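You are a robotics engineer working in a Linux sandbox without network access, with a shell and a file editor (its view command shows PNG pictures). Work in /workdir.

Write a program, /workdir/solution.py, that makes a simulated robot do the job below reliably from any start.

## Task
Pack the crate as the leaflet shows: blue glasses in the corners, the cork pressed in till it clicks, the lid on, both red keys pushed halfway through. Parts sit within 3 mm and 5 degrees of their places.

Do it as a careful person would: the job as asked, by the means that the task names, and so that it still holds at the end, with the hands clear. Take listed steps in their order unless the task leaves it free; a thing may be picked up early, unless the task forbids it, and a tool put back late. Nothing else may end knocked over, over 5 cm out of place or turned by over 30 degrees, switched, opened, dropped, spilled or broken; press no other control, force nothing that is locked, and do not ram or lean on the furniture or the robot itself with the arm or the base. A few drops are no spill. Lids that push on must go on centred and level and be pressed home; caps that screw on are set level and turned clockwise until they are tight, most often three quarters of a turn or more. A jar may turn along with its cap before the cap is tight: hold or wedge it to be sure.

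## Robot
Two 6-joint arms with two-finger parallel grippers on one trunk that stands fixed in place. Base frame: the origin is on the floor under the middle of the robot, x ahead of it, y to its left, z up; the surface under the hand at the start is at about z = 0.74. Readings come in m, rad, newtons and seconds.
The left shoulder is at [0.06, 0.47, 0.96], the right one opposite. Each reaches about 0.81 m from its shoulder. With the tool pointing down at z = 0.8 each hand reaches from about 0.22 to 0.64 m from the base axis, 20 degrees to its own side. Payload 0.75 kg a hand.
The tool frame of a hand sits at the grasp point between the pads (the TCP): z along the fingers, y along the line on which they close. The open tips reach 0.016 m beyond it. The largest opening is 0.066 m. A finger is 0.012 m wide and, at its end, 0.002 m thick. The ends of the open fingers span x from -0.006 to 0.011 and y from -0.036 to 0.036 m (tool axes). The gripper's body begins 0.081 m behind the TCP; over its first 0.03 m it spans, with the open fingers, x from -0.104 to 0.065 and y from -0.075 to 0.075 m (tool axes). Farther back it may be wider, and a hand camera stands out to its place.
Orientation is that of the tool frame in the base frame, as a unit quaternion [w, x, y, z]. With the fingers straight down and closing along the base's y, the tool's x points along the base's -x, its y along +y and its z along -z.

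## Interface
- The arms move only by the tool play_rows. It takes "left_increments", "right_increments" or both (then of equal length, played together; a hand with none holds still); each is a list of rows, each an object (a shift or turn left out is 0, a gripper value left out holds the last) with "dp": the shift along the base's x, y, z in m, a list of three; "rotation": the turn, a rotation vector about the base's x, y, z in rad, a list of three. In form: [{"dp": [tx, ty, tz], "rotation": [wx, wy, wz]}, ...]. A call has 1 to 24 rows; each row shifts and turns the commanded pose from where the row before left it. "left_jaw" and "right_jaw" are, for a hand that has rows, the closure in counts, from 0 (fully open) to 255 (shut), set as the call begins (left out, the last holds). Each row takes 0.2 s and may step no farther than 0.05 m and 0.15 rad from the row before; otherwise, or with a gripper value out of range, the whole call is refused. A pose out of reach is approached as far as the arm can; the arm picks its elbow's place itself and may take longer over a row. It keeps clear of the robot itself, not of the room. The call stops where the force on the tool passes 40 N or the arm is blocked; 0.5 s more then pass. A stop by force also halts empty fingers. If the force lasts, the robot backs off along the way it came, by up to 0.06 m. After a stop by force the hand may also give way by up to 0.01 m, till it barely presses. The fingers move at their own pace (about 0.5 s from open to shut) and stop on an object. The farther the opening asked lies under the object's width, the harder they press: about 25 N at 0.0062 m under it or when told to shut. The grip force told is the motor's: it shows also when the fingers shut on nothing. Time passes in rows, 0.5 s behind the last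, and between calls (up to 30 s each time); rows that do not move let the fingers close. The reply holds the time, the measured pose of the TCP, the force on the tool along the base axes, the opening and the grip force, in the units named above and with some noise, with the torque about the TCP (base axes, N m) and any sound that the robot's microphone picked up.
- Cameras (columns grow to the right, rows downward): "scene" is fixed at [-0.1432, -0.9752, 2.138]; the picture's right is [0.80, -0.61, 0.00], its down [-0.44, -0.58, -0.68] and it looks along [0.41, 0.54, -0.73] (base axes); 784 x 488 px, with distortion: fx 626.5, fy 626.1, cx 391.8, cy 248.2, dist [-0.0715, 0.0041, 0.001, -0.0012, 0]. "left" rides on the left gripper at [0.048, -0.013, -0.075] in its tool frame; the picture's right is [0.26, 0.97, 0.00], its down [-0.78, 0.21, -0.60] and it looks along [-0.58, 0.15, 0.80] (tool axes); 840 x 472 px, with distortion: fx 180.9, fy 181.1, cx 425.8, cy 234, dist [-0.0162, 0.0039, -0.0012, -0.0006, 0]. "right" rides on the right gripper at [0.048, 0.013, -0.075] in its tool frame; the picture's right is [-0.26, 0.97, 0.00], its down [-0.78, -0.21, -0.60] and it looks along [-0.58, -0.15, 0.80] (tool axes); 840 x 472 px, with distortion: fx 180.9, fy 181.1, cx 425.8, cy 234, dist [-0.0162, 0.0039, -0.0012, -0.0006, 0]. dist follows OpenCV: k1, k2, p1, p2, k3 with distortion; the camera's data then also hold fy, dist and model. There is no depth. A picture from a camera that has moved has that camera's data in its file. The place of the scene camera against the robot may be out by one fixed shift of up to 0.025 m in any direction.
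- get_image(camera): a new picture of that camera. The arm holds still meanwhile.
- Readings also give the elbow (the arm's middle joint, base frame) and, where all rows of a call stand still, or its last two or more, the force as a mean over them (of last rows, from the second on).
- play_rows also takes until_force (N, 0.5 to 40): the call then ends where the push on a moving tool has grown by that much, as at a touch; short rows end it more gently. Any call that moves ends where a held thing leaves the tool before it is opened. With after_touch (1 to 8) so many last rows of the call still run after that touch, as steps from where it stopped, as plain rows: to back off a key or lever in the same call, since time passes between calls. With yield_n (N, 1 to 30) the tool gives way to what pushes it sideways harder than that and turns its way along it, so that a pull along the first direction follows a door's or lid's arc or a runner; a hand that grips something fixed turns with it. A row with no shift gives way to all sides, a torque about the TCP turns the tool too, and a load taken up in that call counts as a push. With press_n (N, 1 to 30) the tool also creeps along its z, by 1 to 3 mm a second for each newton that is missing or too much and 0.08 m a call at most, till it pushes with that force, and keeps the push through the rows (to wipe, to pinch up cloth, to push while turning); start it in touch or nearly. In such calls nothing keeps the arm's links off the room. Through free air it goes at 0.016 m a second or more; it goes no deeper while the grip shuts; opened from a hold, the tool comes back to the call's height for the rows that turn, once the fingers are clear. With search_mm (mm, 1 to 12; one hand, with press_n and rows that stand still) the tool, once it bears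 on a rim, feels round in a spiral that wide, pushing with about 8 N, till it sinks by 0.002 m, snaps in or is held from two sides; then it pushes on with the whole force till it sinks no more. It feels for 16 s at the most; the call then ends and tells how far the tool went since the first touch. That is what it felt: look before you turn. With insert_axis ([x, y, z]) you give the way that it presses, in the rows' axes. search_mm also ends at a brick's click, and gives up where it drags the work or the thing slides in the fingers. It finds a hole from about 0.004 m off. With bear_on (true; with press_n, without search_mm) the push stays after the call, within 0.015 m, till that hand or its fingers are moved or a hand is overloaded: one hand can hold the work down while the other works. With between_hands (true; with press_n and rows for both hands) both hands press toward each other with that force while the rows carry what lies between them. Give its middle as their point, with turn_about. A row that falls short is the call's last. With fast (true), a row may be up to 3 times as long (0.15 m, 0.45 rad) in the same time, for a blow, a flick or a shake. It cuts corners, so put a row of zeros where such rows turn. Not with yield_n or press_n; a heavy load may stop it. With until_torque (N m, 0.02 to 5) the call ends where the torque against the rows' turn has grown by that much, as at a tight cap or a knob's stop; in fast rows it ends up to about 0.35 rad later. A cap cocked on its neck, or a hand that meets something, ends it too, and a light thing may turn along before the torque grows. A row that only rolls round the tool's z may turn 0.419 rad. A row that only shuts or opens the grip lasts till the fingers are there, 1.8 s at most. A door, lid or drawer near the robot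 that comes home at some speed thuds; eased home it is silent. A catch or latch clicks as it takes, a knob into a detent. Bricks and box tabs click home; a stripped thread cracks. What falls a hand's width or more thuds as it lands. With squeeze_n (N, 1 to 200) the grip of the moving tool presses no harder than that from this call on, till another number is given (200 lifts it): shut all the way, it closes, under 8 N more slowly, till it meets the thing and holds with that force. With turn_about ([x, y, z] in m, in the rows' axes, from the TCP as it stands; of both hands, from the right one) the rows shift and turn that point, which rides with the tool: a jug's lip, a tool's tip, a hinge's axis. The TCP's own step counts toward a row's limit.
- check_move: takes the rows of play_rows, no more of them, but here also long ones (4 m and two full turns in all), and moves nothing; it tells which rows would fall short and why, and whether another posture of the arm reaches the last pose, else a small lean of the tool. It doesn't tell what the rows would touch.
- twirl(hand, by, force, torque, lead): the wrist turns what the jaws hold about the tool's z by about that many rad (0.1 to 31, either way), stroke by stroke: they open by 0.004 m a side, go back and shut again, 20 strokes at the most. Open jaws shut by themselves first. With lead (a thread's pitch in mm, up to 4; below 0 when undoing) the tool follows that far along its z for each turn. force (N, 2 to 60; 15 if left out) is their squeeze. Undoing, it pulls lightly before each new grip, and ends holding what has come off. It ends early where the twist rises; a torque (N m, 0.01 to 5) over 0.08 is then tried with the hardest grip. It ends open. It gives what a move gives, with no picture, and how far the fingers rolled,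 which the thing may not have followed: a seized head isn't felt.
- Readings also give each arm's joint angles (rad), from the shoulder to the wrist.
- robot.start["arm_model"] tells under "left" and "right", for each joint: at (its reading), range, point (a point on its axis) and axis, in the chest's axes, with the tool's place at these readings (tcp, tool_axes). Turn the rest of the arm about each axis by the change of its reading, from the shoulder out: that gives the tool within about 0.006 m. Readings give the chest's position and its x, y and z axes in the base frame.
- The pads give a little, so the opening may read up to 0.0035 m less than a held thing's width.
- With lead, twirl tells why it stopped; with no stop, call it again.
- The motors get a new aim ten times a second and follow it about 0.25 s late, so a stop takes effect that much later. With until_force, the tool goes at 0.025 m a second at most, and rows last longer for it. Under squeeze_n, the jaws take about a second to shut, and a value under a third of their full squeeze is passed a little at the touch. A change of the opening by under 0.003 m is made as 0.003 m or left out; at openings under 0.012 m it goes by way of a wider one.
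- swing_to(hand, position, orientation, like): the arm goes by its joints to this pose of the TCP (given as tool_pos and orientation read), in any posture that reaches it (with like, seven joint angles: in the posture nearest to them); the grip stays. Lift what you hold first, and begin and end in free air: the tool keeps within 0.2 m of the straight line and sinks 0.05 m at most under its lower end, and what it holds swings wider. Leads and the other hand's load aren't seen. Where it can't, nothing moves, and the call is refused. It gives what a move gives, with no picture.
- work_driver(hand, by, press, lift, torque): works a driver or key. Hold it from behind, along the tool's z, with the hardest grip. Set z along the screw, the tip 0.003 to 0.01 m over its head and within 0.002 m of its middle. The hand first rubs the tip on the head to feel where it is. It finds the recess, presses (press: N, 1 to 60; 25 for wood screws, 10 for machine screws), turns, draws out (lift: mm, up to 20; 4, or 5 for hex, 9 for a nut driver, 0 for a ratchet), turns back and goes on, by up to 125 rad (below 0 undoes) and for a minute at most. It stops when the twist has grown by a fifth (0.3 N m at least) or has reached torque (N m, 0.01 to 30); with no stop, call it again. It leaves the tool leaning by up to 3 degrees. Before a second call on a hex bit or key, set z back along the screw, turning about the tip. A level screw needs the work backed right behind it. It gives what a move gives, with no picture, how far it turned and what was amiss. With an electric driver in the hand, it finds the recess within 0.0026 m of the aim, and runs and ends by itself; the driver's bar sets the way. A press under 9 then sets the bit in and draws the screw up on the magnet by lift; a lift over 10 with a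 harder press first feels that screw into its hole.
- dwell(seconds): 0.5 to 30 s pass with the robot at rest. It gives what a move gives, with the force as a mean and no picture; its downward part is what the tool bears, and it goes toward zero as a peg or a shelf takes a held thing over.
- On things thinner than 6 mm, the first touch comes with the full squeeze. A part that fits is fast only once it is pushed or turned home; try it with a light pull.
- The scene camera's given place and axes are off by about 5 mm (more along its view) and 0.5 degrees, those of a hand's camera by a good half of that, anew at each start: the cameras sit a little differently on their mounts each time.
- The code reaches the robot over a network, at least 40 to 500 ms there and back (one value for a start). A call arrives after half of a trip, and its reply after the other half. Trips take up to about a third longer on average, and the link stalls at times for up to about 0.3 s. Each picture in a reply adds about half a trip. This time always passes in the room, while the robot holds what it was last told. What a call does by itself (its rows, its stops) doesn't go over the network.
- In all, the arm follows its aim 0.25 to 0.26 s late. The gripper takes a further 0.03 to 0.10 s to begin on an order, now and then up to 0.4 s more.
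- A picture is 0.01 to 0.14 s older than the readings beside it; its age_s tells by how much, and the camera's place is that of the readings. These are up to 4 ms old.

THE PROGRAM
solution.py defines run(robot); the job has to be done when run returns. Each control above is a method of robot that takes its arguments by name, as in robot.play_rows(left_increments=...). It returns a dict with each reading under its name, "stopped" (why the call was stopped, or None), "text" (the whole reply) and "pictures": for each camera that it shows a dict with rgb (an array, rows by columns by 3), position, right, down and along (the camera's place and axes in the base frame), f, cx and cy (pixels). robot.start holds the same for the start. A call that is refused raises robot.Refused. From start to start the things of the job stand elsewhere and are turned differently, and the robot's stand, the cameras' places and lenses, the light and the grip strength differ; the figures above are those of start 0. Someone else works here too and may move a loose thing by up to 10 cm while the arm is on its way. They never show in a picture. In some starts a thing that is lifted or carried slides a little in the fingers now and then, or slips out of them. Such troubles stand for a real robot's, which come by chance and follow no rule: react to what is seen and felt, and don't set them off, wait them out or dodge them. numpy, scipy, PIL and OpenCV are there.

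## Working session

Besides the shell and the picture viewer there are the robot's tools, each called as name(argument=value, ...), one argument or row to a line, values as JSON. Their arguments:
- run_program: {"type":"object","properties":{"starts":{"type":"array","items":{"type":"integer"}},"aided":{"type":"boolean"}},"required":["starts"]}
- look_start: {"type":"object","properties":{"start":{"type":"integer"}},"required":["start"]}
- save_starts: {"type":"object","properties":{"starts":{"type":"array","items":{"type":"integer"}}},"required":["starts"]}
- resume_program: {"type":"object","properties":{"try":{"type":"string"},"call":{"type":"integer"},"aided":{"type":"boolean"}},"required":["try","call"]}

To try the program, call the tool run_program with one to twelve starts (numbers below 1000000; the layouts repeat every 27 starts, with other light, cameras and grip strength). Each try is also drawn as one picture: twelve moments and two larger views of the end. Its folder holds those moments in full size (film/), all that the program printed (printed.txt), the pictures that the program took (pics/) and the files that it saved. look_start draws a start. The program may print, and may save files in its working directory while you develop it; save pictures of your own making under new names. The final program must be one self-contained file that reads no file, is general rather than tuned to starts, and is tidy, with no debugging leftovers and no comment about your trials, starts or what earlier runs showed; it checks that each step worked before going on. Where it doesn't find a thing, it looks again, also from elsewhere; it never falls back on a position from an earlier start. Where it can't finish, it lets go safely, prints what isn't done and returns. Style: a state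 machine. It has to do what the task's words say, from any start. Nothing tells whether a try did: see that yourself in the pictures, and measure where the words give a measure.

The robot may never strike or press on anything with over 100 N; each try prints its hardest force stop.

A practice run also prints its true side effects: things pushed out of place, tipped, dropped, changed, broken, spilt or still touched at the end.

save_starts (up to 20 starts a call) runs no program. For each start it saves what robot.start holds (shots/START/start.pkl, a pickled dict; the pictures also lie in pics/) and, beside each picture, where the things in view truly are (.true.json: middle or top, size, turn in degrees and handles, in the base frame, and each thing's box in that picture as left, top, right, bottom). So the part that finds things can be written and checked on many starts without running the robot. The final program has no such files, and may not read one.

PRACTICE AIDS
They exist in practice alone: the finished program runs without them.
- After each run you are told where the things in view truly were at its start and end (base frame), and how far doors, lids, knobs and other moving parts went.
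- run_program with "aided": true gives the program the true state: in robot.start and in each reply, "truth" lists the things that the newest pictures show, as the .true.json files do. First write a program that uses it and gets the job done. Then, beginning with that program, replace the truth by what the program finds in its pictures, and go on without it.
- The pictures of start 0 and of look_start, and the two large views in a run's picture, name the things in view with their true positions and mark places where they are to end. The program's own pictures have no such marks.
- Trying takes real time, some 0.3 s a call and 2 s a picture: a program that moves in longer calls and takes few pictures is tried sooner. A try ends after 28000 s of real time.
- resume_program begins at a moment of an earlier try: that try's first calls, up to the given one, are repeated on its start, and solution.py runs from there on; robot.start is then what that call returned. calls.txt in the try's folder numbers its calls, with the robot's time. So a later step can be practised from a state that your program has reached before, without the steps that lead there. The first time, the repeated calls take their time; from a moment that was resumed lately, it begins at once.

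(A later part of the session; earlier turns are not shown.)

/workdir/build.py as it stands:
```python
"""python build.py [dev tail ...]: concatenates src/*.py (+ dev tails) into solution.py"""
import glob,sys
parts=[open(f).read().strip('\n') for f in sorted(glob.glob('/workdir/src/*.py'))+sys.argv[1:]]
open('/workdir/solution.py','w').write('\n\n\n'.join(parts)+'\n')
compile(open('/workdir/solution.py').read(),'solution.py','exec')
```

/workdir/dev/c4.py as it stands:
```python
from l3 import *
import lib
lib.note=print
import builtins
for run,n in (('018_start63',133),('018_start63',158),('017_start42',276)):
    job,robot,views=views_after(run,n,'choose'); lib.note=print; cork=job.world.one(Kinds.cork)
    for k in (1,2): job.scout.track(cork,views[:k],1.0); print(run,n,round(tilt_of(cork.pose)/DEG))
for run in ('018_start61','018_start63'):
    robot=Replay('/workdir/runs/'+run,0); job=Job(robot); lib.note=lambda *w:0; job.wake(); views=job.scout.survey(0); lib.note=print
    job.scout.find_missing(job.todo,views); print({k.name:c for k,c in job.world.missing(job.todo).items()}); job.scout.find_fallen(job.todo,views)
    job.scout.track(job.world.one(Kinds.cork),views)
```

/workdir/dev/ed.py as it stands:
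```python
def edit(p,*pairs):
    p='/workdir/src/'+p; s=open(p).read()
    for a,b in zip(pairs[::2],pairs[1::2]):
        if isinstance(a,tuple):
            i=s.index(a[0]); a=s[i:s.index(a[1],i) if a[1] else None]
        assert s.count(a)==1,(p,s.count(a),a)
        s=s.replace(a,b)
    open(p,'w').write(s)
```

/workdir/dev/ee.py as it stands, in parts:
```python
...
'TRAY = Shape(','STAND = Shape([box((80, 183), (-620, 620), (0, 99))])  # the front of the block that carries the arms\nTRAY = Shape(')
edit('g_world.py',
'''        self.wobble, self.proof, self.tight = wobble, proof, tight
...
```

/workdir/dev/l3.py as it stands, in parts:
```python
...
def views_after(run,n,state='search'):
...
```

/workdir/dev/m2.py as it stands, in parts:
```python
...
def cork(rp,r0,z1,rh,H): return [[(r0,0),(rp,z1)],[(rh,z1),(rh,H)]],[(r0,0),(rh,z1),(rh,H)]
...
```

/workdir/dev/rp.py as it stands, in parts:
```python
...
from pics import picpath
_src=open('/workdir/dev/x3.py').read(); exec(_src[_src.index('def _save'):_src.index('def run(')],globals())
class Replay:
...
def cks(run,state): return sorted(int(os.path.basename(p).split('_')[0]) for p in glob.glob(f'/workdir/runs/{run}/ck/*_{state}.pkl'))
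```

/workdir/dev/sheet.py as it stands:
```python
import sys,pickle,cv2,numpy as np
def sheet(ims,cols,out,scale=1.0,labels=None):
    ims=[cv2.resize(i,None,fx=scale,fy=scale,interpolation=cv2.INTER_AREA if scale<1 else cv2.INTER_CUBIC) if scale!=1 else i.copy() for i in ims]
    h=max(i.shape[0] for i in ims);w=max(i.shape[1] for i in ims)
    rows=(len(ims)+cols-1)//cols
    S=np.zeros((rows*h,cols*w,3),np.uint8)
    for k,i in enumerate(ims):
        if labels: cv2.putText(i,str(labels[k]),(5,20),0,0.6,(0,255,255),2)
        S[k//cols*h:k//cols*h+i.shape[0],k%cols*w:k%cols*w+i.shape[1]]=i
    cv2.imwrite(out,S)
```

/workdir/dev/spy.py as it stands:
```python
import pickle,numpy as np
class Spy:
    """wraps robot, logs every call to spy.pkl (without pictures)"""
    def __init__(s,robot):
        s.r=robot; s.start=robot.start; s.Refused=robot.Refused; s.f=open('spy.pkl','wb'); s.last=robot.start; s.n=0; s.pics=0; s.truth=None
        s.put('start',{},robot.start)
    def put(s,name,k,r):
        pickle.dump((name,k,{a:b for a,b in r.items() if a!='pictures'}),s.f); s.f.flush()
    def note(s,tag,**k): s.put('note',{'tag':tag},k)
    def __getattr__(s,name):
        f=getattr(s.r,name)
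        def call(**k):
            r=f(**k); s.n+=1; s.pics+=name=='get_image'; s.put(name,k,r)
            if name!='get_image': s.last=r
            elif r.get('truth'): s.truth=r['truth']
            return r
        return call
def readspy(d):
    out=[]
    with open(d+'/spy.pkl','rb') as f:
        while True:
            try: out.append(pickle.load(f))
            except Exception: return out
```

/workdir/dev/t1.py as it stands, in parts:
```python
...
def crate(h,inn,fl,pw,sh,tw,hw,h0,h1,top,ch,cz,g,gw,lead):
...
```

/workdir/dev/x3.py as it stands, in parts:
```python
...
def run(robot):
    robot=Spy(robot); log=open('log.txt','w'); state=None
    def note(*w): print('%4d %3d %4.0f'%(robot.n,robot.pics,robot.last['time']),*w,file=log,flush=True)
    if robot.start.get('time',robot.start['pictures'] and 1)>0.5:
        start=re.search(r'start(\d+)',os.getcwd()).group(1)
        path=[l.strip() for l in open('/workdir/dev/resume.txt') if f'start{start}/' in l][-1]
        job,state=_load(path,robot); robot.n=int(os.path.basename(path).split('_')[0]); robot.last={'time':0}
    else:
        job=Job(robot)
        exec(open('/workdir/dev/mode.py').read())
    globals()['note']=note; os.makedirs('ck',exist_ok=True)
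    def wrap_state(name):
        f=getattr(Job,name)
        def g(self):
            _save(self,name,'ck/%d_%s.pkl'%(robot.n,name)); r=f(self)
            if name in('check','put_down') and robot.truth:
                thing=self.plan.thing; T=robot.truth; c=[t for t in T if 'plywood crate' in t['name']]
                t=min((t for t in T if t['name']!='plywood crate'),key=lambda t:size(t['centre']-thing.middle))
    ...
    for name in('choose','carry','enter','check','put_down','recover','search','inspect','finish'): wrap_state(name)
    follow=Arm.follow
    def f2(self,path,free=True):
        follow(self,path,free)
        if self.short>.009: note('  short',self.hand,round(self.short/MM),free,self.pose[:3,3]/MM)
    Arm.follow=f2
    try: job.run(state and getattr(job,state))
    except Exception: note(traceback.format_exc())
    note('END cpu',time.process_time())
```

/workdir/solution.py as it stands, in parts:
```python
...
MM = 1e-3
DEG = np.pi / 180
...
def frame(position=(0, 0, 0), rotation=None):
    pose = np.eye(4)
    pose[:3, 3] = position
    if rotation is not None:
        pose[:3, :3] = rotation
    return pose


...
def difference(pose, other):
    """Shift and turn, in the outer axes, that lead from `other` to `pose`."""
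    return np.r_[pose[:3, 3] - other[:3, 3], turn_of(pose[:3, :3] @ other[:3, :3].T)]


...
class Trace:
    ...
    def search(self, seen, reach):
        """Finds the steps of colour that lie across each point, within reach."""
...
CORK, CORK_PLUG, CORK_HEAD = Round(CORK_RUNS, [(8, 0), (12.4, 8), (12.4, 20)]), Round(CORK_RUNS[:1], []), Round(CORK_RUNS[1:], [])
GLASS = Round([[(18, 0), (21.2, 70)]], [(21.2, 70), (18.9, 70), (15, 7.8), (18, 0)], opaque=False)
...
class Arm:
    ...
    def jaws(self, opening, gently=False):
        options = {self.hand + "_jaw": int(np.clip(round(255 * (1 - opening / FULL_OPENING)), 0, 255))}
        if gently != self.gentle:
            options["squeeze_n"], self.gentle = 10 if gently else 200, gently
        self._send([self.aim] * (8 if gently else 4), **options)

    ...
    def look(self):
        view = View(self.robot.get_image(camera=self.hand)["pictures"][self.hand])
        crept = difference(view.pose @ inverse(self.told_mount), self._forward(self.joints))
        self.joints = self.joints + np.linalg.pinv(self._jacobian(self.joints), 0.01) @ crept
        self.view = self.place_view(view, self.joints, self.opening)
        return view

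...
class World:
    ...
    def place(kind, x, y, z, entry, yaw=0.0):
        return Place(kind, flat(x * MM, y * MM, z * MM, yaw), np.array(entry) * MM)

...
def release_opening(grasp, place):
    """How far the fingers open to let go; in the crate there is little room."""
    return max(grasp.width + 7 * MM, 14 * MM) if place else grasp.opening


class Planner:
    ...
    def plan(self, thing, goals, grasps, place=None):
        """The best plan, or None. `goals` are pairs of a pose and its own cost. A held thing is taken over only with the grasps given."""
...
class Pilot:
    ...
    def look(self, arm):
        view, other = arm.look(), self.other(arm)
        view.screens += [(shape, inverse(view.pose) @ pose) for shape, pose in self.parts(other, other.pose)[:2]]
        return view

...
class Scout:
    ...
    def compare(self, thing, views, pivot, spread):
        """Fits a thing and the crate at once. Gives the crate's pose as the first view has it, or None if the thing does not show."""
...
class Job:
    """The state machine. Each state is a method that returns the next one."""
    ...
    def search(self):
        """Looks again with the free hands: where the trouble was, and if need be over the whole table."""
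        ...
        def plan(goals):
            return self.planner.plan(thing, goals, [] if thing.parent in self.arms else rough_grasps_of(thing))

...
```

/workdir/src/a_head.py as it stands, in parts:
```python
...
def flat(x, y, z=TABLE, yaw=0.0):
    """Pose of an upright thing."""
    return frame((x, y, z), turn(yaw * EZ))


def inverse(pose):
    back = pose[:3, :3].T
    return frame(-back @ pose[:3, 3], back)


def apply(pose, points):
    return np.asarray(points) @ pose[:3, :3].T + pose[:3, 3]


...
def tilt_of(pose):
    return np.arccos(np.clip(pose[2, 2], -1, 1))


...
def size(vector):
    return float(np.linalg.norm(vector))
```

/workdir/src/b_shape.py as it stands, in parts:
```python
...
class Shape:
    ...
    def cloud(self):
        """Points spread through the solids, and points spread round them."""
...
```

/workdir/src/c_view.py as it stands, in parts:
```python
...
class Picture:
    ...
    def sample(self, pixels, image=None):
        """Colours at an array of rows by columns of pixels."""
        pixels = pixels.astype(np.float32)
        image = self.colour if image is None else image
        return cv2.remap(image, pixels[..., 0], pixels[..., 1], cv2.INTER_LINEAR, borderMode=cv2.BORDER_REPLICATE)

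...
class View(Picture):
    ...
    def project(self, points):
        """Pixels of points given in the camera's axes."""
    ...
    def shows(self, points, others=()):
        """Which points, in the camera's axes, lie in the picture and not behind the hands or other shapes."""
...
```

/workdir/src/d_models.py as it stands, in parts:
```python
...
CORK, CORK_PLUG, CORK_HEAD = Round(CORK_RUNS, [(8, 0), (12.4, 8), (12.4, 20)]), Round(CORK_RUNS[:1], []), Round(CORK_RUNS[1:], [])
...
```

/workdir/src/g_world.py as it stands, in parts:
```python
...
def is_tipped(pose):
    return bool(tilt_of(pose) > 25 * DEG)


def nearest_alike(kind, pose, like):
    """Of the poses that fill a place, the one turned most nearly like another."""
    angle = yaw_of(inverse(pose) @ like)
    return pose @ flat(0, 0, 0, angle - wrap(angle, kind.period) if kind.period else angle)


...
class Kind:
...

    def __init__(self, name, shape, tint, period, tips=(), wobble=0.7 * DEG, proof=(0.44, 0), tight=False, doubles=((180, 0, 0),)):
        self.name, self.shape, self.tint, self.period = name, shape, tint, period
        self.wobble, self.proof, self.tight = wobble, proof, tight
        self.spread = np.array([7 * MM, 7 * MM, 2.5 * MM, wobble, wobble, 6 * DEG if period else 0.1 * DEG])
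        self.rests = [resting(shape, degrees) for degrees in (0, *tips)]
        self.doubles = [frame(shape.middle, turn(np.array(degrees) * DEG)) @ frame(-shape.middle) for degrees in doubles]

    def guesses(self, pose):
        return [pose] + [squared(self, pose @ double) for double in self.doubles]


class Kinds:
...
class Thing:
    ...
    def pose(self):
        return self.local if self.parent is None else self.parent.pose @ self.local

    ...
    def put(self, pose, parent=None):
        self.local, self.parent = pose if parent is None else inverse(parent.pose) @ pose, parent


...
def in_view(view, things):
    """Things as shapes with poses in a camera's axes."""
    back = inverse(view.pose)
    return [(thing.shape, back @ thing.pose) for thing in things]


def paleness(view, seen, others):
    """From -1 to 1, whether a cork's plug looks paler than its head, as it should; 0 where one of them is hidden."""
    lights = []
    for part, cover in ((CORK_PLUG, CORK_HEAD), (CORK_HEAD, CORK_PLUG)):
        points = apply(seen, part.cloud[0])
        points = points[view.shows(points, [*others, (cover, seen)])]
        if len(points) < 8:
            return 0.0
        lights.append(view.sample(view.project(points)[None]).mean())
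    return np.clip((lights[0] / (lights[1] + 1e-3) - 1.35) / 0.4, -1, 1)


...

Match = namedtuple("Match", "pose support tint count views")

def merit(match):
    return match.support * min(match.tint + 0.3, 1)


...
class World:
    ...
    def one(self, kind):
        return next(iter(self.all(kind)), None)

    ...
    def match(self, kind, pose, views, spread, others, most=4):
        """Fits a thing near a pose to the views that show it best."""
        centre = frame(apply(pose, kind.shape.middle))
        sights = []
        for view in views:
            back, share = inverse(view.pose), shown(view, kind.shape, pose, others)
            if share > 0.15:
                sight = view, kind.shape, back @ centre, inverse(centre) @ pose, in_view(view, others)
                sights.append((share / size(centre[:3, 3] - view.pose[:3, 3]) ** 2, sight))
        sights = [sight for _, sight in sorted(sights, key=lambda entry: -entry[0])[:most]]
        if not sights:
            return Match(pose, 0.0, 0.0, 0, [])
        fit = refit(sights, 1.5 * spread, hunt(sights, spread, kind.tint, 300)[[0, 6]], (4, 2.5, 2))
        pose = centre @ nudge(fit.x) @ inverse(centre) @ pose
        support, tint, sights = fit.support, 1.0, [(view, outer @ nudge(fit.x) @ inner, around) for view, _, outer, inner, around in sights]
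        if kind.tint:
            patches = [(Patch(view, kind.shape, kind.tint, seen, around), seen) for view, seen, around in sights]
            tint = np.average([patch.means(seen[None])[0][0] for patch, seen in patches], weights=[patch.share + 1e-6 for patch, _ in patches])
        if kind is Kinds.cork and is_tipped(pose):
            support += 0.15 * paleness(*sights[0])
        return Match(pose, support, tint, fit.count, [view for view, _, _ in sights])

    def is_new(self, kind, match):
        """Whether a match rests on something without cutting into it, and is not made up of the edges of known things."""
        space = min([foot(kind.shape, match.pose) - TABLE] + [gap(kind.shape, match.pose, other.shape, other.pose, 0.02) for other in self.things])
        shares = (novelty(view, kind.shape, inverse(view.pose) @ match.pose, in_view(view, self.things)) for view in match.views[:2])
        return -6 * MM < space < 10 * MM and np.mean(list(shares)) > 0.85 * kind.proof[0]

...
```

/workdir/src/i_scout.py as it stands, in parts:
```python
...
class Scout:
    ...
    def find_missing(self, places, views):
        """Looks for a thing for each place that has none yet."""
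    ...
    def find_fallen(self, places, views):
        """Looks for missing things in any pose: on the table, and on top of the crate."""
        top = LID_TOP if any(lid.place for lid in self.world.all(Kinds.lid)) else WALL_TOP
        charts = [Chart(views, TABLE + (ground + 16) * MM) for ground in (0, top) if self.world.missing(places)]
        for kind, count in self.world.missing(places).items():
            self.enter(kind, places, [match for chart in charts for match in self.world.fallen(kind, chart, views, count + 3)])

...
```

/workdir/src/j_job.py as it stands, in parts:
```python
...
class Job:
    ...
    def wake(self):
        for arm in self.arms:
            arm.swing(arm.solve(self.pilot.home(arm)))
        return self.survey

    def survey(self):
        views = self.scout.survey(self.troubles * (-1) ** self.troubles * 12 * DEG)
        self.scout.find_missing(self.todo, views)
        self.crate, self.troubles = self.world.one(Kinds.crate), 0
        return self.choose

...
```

```bash
cd /workdir/dev && python - <<'E'
from ed import edit
edit('g_world.py',
'"pose support tint count views")','"pose support tint count views paleness")',
'return match.support * min(match.tint + 0.3, 1)','return match.support * min(match.tint + 0.3, 1) + 0.25 * match.paleness',
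'Match(pose, 0.0, 0.0, 0, [])','Match(pose, 0.0, 0.0, 0, [], 0.0)',
'support, tint, sights = fit.support, 1.0, [','tint, sights = 1.0, [',
('        if kind is Kinds.cork and is_tipped(pose):','    def is_new'),
'''        pale = paleness(*sights[0]) if kind.shape is CORK and is_tipped(pose) else 0.0
        return Match(pose, fit.support, tint, fit.count, [view for view, _, _ in sights], pale)

''',
'np.mean(list(shares)) > 0.85 * kind.proof[0]','np.mean(list(shares)) > max(0.85 * kind.proof[0], 0.42)',
'proof=(0.44, 0)','proof=(0.41, 0)')
E
python c4.py 2>&1 | grep -v "found div\|found blue\|found key\|found lid\|found flask" | cut -c1-200
cat > mode.py <<'E'
_let_go=Job.let_go
def let_go(self):
    arm,thing=self.plan.arm,self.plan.thing
    if thing.shape is GLASS and self.plan.place and int(re.search(r'start(\d+)',os.getcwd()).group(1))%2==0:
        def probe(tag):
            a,b=thing.local,self.crate.local; n=globals()['note']; globals()['note']=lambda *w:0
            try:
                thing.put(self._held,self.crate)
                ok=self.scout.compare(thing,[self.pilot.look(arm)],frame(thing.middle),np.r_[[1.5*MM]*3,[1.5*DEG]*3]) is not None
                m=difference(thing.local,nearest_alike(thing.kind,self.plan.place.pose,thing.local))
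                n('  PROBE',tag,ok,m/U,'tool',arm.pose[:2,0],arm.pose[:2,1])
            except Trouble: pass
            thing.local,self.crate.local=a,b; globals()['note']=n
        self._held=arm.pose@self._local
        probe('held'); arm.jaws(release_opening(self.plan.grasp,self.plan.place)); probe('open')
    _let_go(self)
_release=Job.release
def release(self):
    self._local=self.plan.thing.local
    return _release(self)
release.__name__='release'; Job.let_go=let_go; Job.release=release
E
sed -i "s#exec(open('/workdir/dev/mode.py').read())#exec(open('/workdir/dev/mode.py').read(),globals()); globals().get('setup',lambda j:0)(job)#" x3.py
python - <<'E'
s=open('/workdir/dev/x3.py').read()
s=s.replace("    def note(*w): print('%4d %3d %4.0f'%(robot.n,robot.pics,robot.last['time']),*w,file=log,flush=True)\n","    def note(*w):\n        print('%4d %3d %4.0f'%(robot.n,robot.pics,robot.last['time']),*w,file=log,flush=True)\n        if w[0]=='trouble:' and not isinstance(w[1],Trouble): print(traceback.format_exc(),file=log,flush=True)\n")
s=s.replace("note('END cpu',time.process_time())","import resource; note('END cpu',time.process_time(),'MB',resource.getrusage(0).ru_maxrss//1000)")
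open('/workdir/dev/x3.py','w').write(s)
E
cd .. && python build.py dev/x3.py && python -c "import ast;ast.parse(open('solution.py').read())"; free -m
```

```text
  track cork 0.77 0.36 tint 1.0 40 [-1.7 -0.5  1.8] [-0.8  1.3  0. ]
018_start63 133 2
  track cork 0.8 0.5 tint 1.0 81 [-1.1 -0.3  2.5] [-1.8  1.9  0. ]
018_start63 133 3
  track cork 0.8 0.73 tint 0.92 66 [-0.7 -1.8 21.3] [  -0.1 -178.   -13.2]
018_start63 158 176
  track cork 0.68 0.81 tint 0.93 134 [-0.1  1.2  4.1] [-1.6  1.   0.1]
018_start63 158 177
  track cork 0.81 0.38 tint 1.0 40 [ 0.5 -1.7  0.1] [-1.   0.3  0. ]
017_start42 276 3
  track cork 0.84 0.54 tint 1.0 84 [-0.9 -1.3  1. ] [-3.8  1.6  0. ]
017_start42 276 3
found orange glass 0.62 0.89 [ 464.5 -225.3  777.3] 1
found orange glass 0.51 0.97 [ 469.4 -291.7  777.1] 0
found orange glass 0.5 0.95 [ 474.2 -356.6  778.1] 0
{'orange glass': 1, 'cork': 1}
found cork 0.71 0.97 [416.1 278.5 753. ] 93
  track cork 0.71 0.45 tint 0.97 227 [-0.  -0.   0.2] [-0.  -0.3  0.2]
found orange glass 0.61 0.7 [ 483.6 -114.8  777.6] 1
found orange glass 0.57 0.87 [ 479.  -179.8  778.8] 1
found orange glass 0.49 0.97 [ 475.6 -246.4  778.7] 2
found orange glass 0.44 0.97 [ 471.1 -312.4  781.2] 1
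found cork 0.65 0.89 [429.9 468.9 748.7] 2
{}
  track cork 0.65 0.55 tint 0.93 239 [ 0.5  1.4 24.2] [ -0.  179.9   2.1]
               total        used        free      shared  buff/cache   available
Mem:            3984         370        3361          13         482        3614
Swap:              0           0           0
```

```bash
cd /workdir/dev && cat > c5.py <<'E'
from l3 import *
import lib
def ratio(view,seen,others):
    L=[]
    for part,cover in ((CORK_PLUG,CORK_HEAD),(CORK_HEAD,CORK_PLUG)):
        p=apply(seen,part.cloud[0]); p=p[view.shows(p,[*others,(cover,seen)])]
        L.append(view.sample(view.project(p)[None]).mean() if len(p)>7 else np.nan)
    return round(float(L[0]/L[1]),2)
def test(tag,W,pose,views):
    oth=[t for t in W.things if t.kind is not Kinds.cork]; row=[]
    for g in Kinds.cork.guesses(pose):
        m=W.match(Kinds.cork,g,views,np.r_[3.5*MM,3.5*MM,2*MM,3*DEG,3*DEG,.1*DEG],oth)
        row.append('tilt %3.0f z %.0f sup %.2f %s'%(tilt_of(m.pose)/DEG,apply(m.pose,CORK.middle)[2]/MM,m.support,[(ratio(v,inverse(v.pose)@m.pose,in_view(v,oth)),round(size(v.pose[:3,3]-pose[:3,3]),2)) for v in m.views[:3]]))
    print(tag,*row,sep=' | ',flush=True)
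if sys.argv[1]=='0':
  for n in cks('018_start63','search'):
    job,robot,views=views_after('018_start63',n)
    if n>140 and n<170 and views: test(('inverted',n),job.world,flat(.421,.509),views)
  for run in ('017_start42','017_start43','017_start49','017_start52','016_start10'):
    for l in open(f'/workdir/runs/{run}/log.txt'):
        if 'take cork' in l:
            n=int(l[:4]); job,robot,views=views_after(run,n,'choose')
            if job.world.one(Kinds.cork): test((run,n),job.world,job.world.one(Kinds.cork).pose,views[:2])
for run in ['018_start63','018_start61','017_start41','017_start43','017_start45','017_start46','017_start49','017_start50','017_start51','018_start62'][int(sys.argv[1])::2]:
    robot=Replay('/workdir/runs/'+run,0); job=Job(robot); job.wake(); views=job.scout.survey(0); P=[p for p in job.todo if p.kind is Kinds.cork]
    job.scout.find_missing(P,views); job.scout.find_fallen(P,views)
    if job.world.one(Kinds.cork): test(run,job.world,job.world.one(Kinds.cork).pose,views)
E
python c5.py 0 > /tmp/a.txt 2>&1 & python c5.py 1 > /tmp/b.txt 2>&1; wait; cat /tmp/a.txt /tmp/b.txt | sed 's/np.float64//g' | cut -c1-250
```

```text
('inverted', 151) | tilt   2 z 747 sup 0.76 [(nan, 0.27), (nan, 0.28)] | tilt 177 z 752 sup 0.73 [(2.27, 0.27), (2.27, 0.28)]
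('017_start42', 276) | tilt   3 z 750 sup 0.84 [(nan, 0.14), (nan, 0.23)] | tilt 177 z 756 sup 0.54 [(0.96, 0.14), (1.0, 0.23)]
('017_start43', 274) | tilt   5 z 758 sup 0.74 [(nan, 0.13), (nan, 0.21)] | tilt 175 z 761 sup 0.44 [(1.11, 0.13), (1.0, 0.21)]
('017_start49', 282) | tilt   2 z 751 sup 0.81 [(nan, 0.13), (nan, 0.21)] | tilt 178 z 755 sup 0.53 [(1.15, 0.13), (1.01, 0.21)]
('017_start52', 351) | tilt   1 z 758 sup 0.76 [(nan, 0.14), (nan, 0.22)] | tilt 178 z 764 sup 0.57 [(1.2, 0.14), (1.05, 0.22)]
('016_start10', 288) | tilt   4 z 751 sup 0.76 [(nan, 0.14), (nan, 0.23)] | tilt 175 z 755 sup 0.53 [(0.93, 0.14), (1.07, 0.23)]
018_start63 | tilt   4 z 749 sup 0.65 [(nan, 0.34), (0.96, 0.5), (0.88, 0.56)] | tilt 178 z 755 sup 0.56 [(1.55, 0.34), (1.72, 0.5), (1.3, 0.56)]
017_start41 | tilt   5 z 750 sup 0.76 [(nan, 0.29), (nan, 0.38), (nan, 0.43)] | tilt 168 z 751 sup 0.59 [(1.17, 0.29), (1.24, 0.38), (1.38, 0.43)]
017_start49 | tilt   5 z 749 sup 0.71 [(nan, 0.28), (nan, 0.4), (0.69, 0.42)] | tilt 178 z 757 sup 0.52 [(1.02, 0.28), (1.41, 0.4), (1.61, 0.42)]
017_start51 | tilt   2 z 749 sup 0.73 [(nan, 0.3), (nan, 0.32), (nan, 0.34)] | tilt 178 z 757 sup 0.48 [(1.09, 0.3), (1.21, 0.32), (1.17, 0.34)]
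018_start61 | tilt  93 z 753 sup 0.70 [(2.07, 0.28), (2.64, 0.33), (2.62, 0.33)] | tilt  92 z 754 sup 0.45 [(0.79, 0.28), (0.51, 0.33), (0.49, 0.33)]
017_start46 | tilt   4 z 750 sup 0.74 [(nan, 0.28), (nan, 0.4), (0.97, 0.42)] | tilt 169 z 755 sup 0.54 [(1.03, 0.28), (1.19, 0.4), (1.53, 0.42)]
017_start50 | tilt   3 z 757 sup 0.73 [(nan, 0.28), (nan, 0.33), (nan, 0.38)] | tilt 174 z 754 sup 0.53 [(1.44, 0.28), (1.96, 0.33), (1.59, 0.38)]
```

```bash
cd /workdir/dev && python - <<'E'
from ed import edit
edit('g_world.py','- 1.35) / 0.4','- 1.8) / 0.3')
E
cat > z7.py <<'E'
from l3 import *
import resource
r=lambda:resource.getrusage(0).ru_maxrss//1000
print(r()); robot=Replay('/workdir/runs/018_start61',0); job=Job(robot); job.wake(); views=job.scout.survey(0); print(r()); job.scout.find_missing(job.todo,views); print(r()); job.scout.find_fallen(job.todo,views); print(r())
E
python z7.py; tail -n2 ../runs/017_*/log.txt | grep -A2 "==" | grep -v "^--" | cut -c1-120 | grep "END\|==" | paste - - | cut -c1-120; cd ..; python build.py dev/x3.py; head -30 src/a_head.py
```

```text
97
467
467
479
==> ../runs/017_start41/log.txt <==	==> ../runs/017_start42/log.txt <==
 738 185 1502 END cpu 175.844432067	==> ../runs/017_start43/log.txt <==
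 940 229 2302 END cpu 200.058179568	==> ../runs/017_start45/log.txt <==
==> ../runs/017_start46/log.txt <==	 256  75  715 END cpu 141.762789242
==> ../runs/017_start47/log.txt <==	==> ../runs/017_start48/log.txt <==
==> ../runs/017_start49/log.txt <==	 743 184 1801 END cpu 170.011156715
==> ../runs/017_start50/log.txt <==	==> ../runs/017_start51/log.txt <==
 622 166 1461 END cpu 174.628177616	==> ../runs/017_start52/log.txt <==
 739 189 1478 END cpu 174.843749849	==> ../runs/017_start53/log.txt <==
"""Packs the crate of the cordial set as its leaflet shows."""
from collections import namedtuple
from copy import copy
from functools import cached_property, lru_cache
from itertools import chain, product

import cv2
import numpy as np
from scipy.optimize import least_squares
from scipy.spatial import ConvexHull, cKDTree
from scipy.spatial.transform import Rotation

MM = 1e-3
DEG = np.pi / 180
TABLE = 0.74
HANDS = ("left", "right")
EX, EY, EZ = np.eye(3)


class Trouble(Exception):
    """A step did not work; the state machine decides what follows."""


# ---------------------------------------------------------------- geometry


def turn(vector):
    """Rotation matrix of a rotation vector."""
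    return cv2.Rodrigues(np.asarray(vector, float))[0]
```

```bash
cd /workdir && ls && wc -l src/*.py && cat dev/mode.py && cat dev/x3.py && free -m
```

```text
bak
build.py
dev
pics
runs
shots
solution.py
src
start0
v
    95 src/a_head.py
   106 src/b_shape.py
   260 src/c_view.py
   121 src/d_models.py
   225 src/e_arm.py
    67 src/f_calib.py
   296 src/g_world.py
   302 src/h_plan.py
   227 src/i_scout.py
   479 src/j_job.py
  2178 total
_let_go=Job.let_go
def let_go(self):
    arm,thing=self.plan.arm,self.plan.thing
    if thing.shape is GLASS and self.plan.place and int(re.search(r'start(\d+)',os.getcwd()).group(1))%2==0:
        def probe(tag):
            a,b=thing.local,self.crate.local; n=globals()['note']; globals()['note']=lambda *w:0
            try:
                thing.put(self._held,self.crate)
                ok=self.scout.compare(thing,[self.pilot.look(arm)],frame(thing.middle),np.r_[[1.5*MM]*3,[1.5*DEG]*3]) is not None
                m=difference(thing.local,nearest_alike(thing.kind,self.plan.place.pose,thing.local))
                n('  PROBE',tag,ok,m/U,'tool',arm.pose[:2,0],arm.pose[:2,1])
            except Trouble: pass
            thing.local,self.crate.local=a,b; globals()['note']=n
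        self._held=arm.pose@self._local
        probe('held'); arm.jaws(release_opening(self.plan.grasp,self.plan.place)); probe('open')
    _let_go(self)
_release=Job.release
def release(self):
    self._local=self.plan.thing.local
    return _release(self)
release.__name__='release'; Job.let_go=let_go; Job.release=release
import sys,time,pickle,traceback,os,re; sys.path.insert(0,'/workdir/dev')
from spy import Spy
np.set_printoptions(precision=1,suppress=True,linewidth=200,formatter={'float':lambda x:'%.1f'%x})
def _save(job,state,path):
    names={id(v):k for k,v in globals().items() if isinstance(v,(Shape,type))}; names.update({id(v):'Kinds.'+k for k,v in vars(Kinds).items() if isinstance(v,Kind)})
    class P(pickle.Pickler):
        def persistent_id(s,o):
            if o is job.robot: return 'robot'
            if isinstance(o,np.ndarray) and o.size>200000: return 'none'
            if getattr(o,'__name__','')=='note' and callable(o): return 'none'
            if isinstance(o,(Shape,type,Kind)) and id(o) in names: return names[id(o)]
    with open(path,'wb') as f: P(f).dump((job,state))
def _load(path,robot):
    class U(pickle.Unpickler):
        def persistent_load(s,k): return robot if k=='robot' else None if k=='none' else eval(k)
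    return U(open(path,'rb')).load()
def run(robot):
    robot=Spy(robot); log=open('log.txt','w'); state=None
    def note(*w):
        print('%4d %3d %4.0f'%(robot.n,robot.pics,robot.last['time']),*w,file=log,flush=True)
        if w[0]=='trouble:' and not isinstance(w[1],Trouble): print(traceback.format_exc(),file=log,flush=True)
    if robot.start.get('time',robot.start['pictures'] and 1)>0.5:
        start=re.search(r'start(\d+)',os.getcwd()).group(1)
        path=[l.strip() for l in open('/workdir/dev/resume.txt') if f'start{start}/' in l][-1]
        job,state=_load(path,robot); robot.n=int(os.path.basename(path).split('_')[0]); robot.last={'time':0}
    else:
        job=Job(robot)
        exec(open('/workdir/dev/mode.py').read(),globals()); globals().get('setup',lambda j:0)(job)
    globals()['note']=note; os.makedirs('ck',exist_ok=True)
    def wrap_state(name):
        f=getattr(Job,name)
        def g(self):
            _save(self,name,'ck/%d_%s.pkl'%(robot.n,name)); r=f(self)
            if name in('check','put_down') and robot.truth:
                thing=self.plan.thing; T=robot.truth; c=[t for t in T if 'plywood crate' in t['name']]
                t=min((t for t in T if t['name']!='plywood crate'),key=lambda t:size(t['centre']-thing.middle))
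                if c and name=='check':
                    C=nearest_alike(Kinds.crate,flat(*c[0]['centre'][:2],yaw=(c[0]['yaw']+90)*DEG),self.crate.pose)
                    note('  TRUE',t['name'],apply(inverse(C),t['centre'])/MM,'yaw',wrap(t['yaw']-c[0]['yaw'],180),'tilt',t['tilt'],'crate',difference(self.crate.pose,C)[[0,1,5]]/(MM,MM,DEG))
                else: note('  TRUE',t['name'],np.array(t['centre'])/MM,t['yaw'],t['tilt'])
            return r
        g.__name__=name; setattr(Job,name,g)
    for name in('choose','carry','enter','check','put_down','recover','search','inspect','finish'): wrap_state(name)
    follow=Arm.follow
    def f2(self,path,free=True):
        follow(self,path,free)
        if self.short>.009: note('  short',self.hand,round(self.short/MM),free,self.pose[:3,3]/MM)
    Arm.follow=f2
    try: job.run(state and getattr(job,state))
    except Exception: note(traceback.format_exc())
    import resource; note('END cpu',time.process_time(),'MB',resource.getrusage(0).ru_maxrss//1000)
               total        used        free      shared  buff/cache   available
Mem:            3984         317        3624          13         272        3667
Swap:              0           0           0
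```

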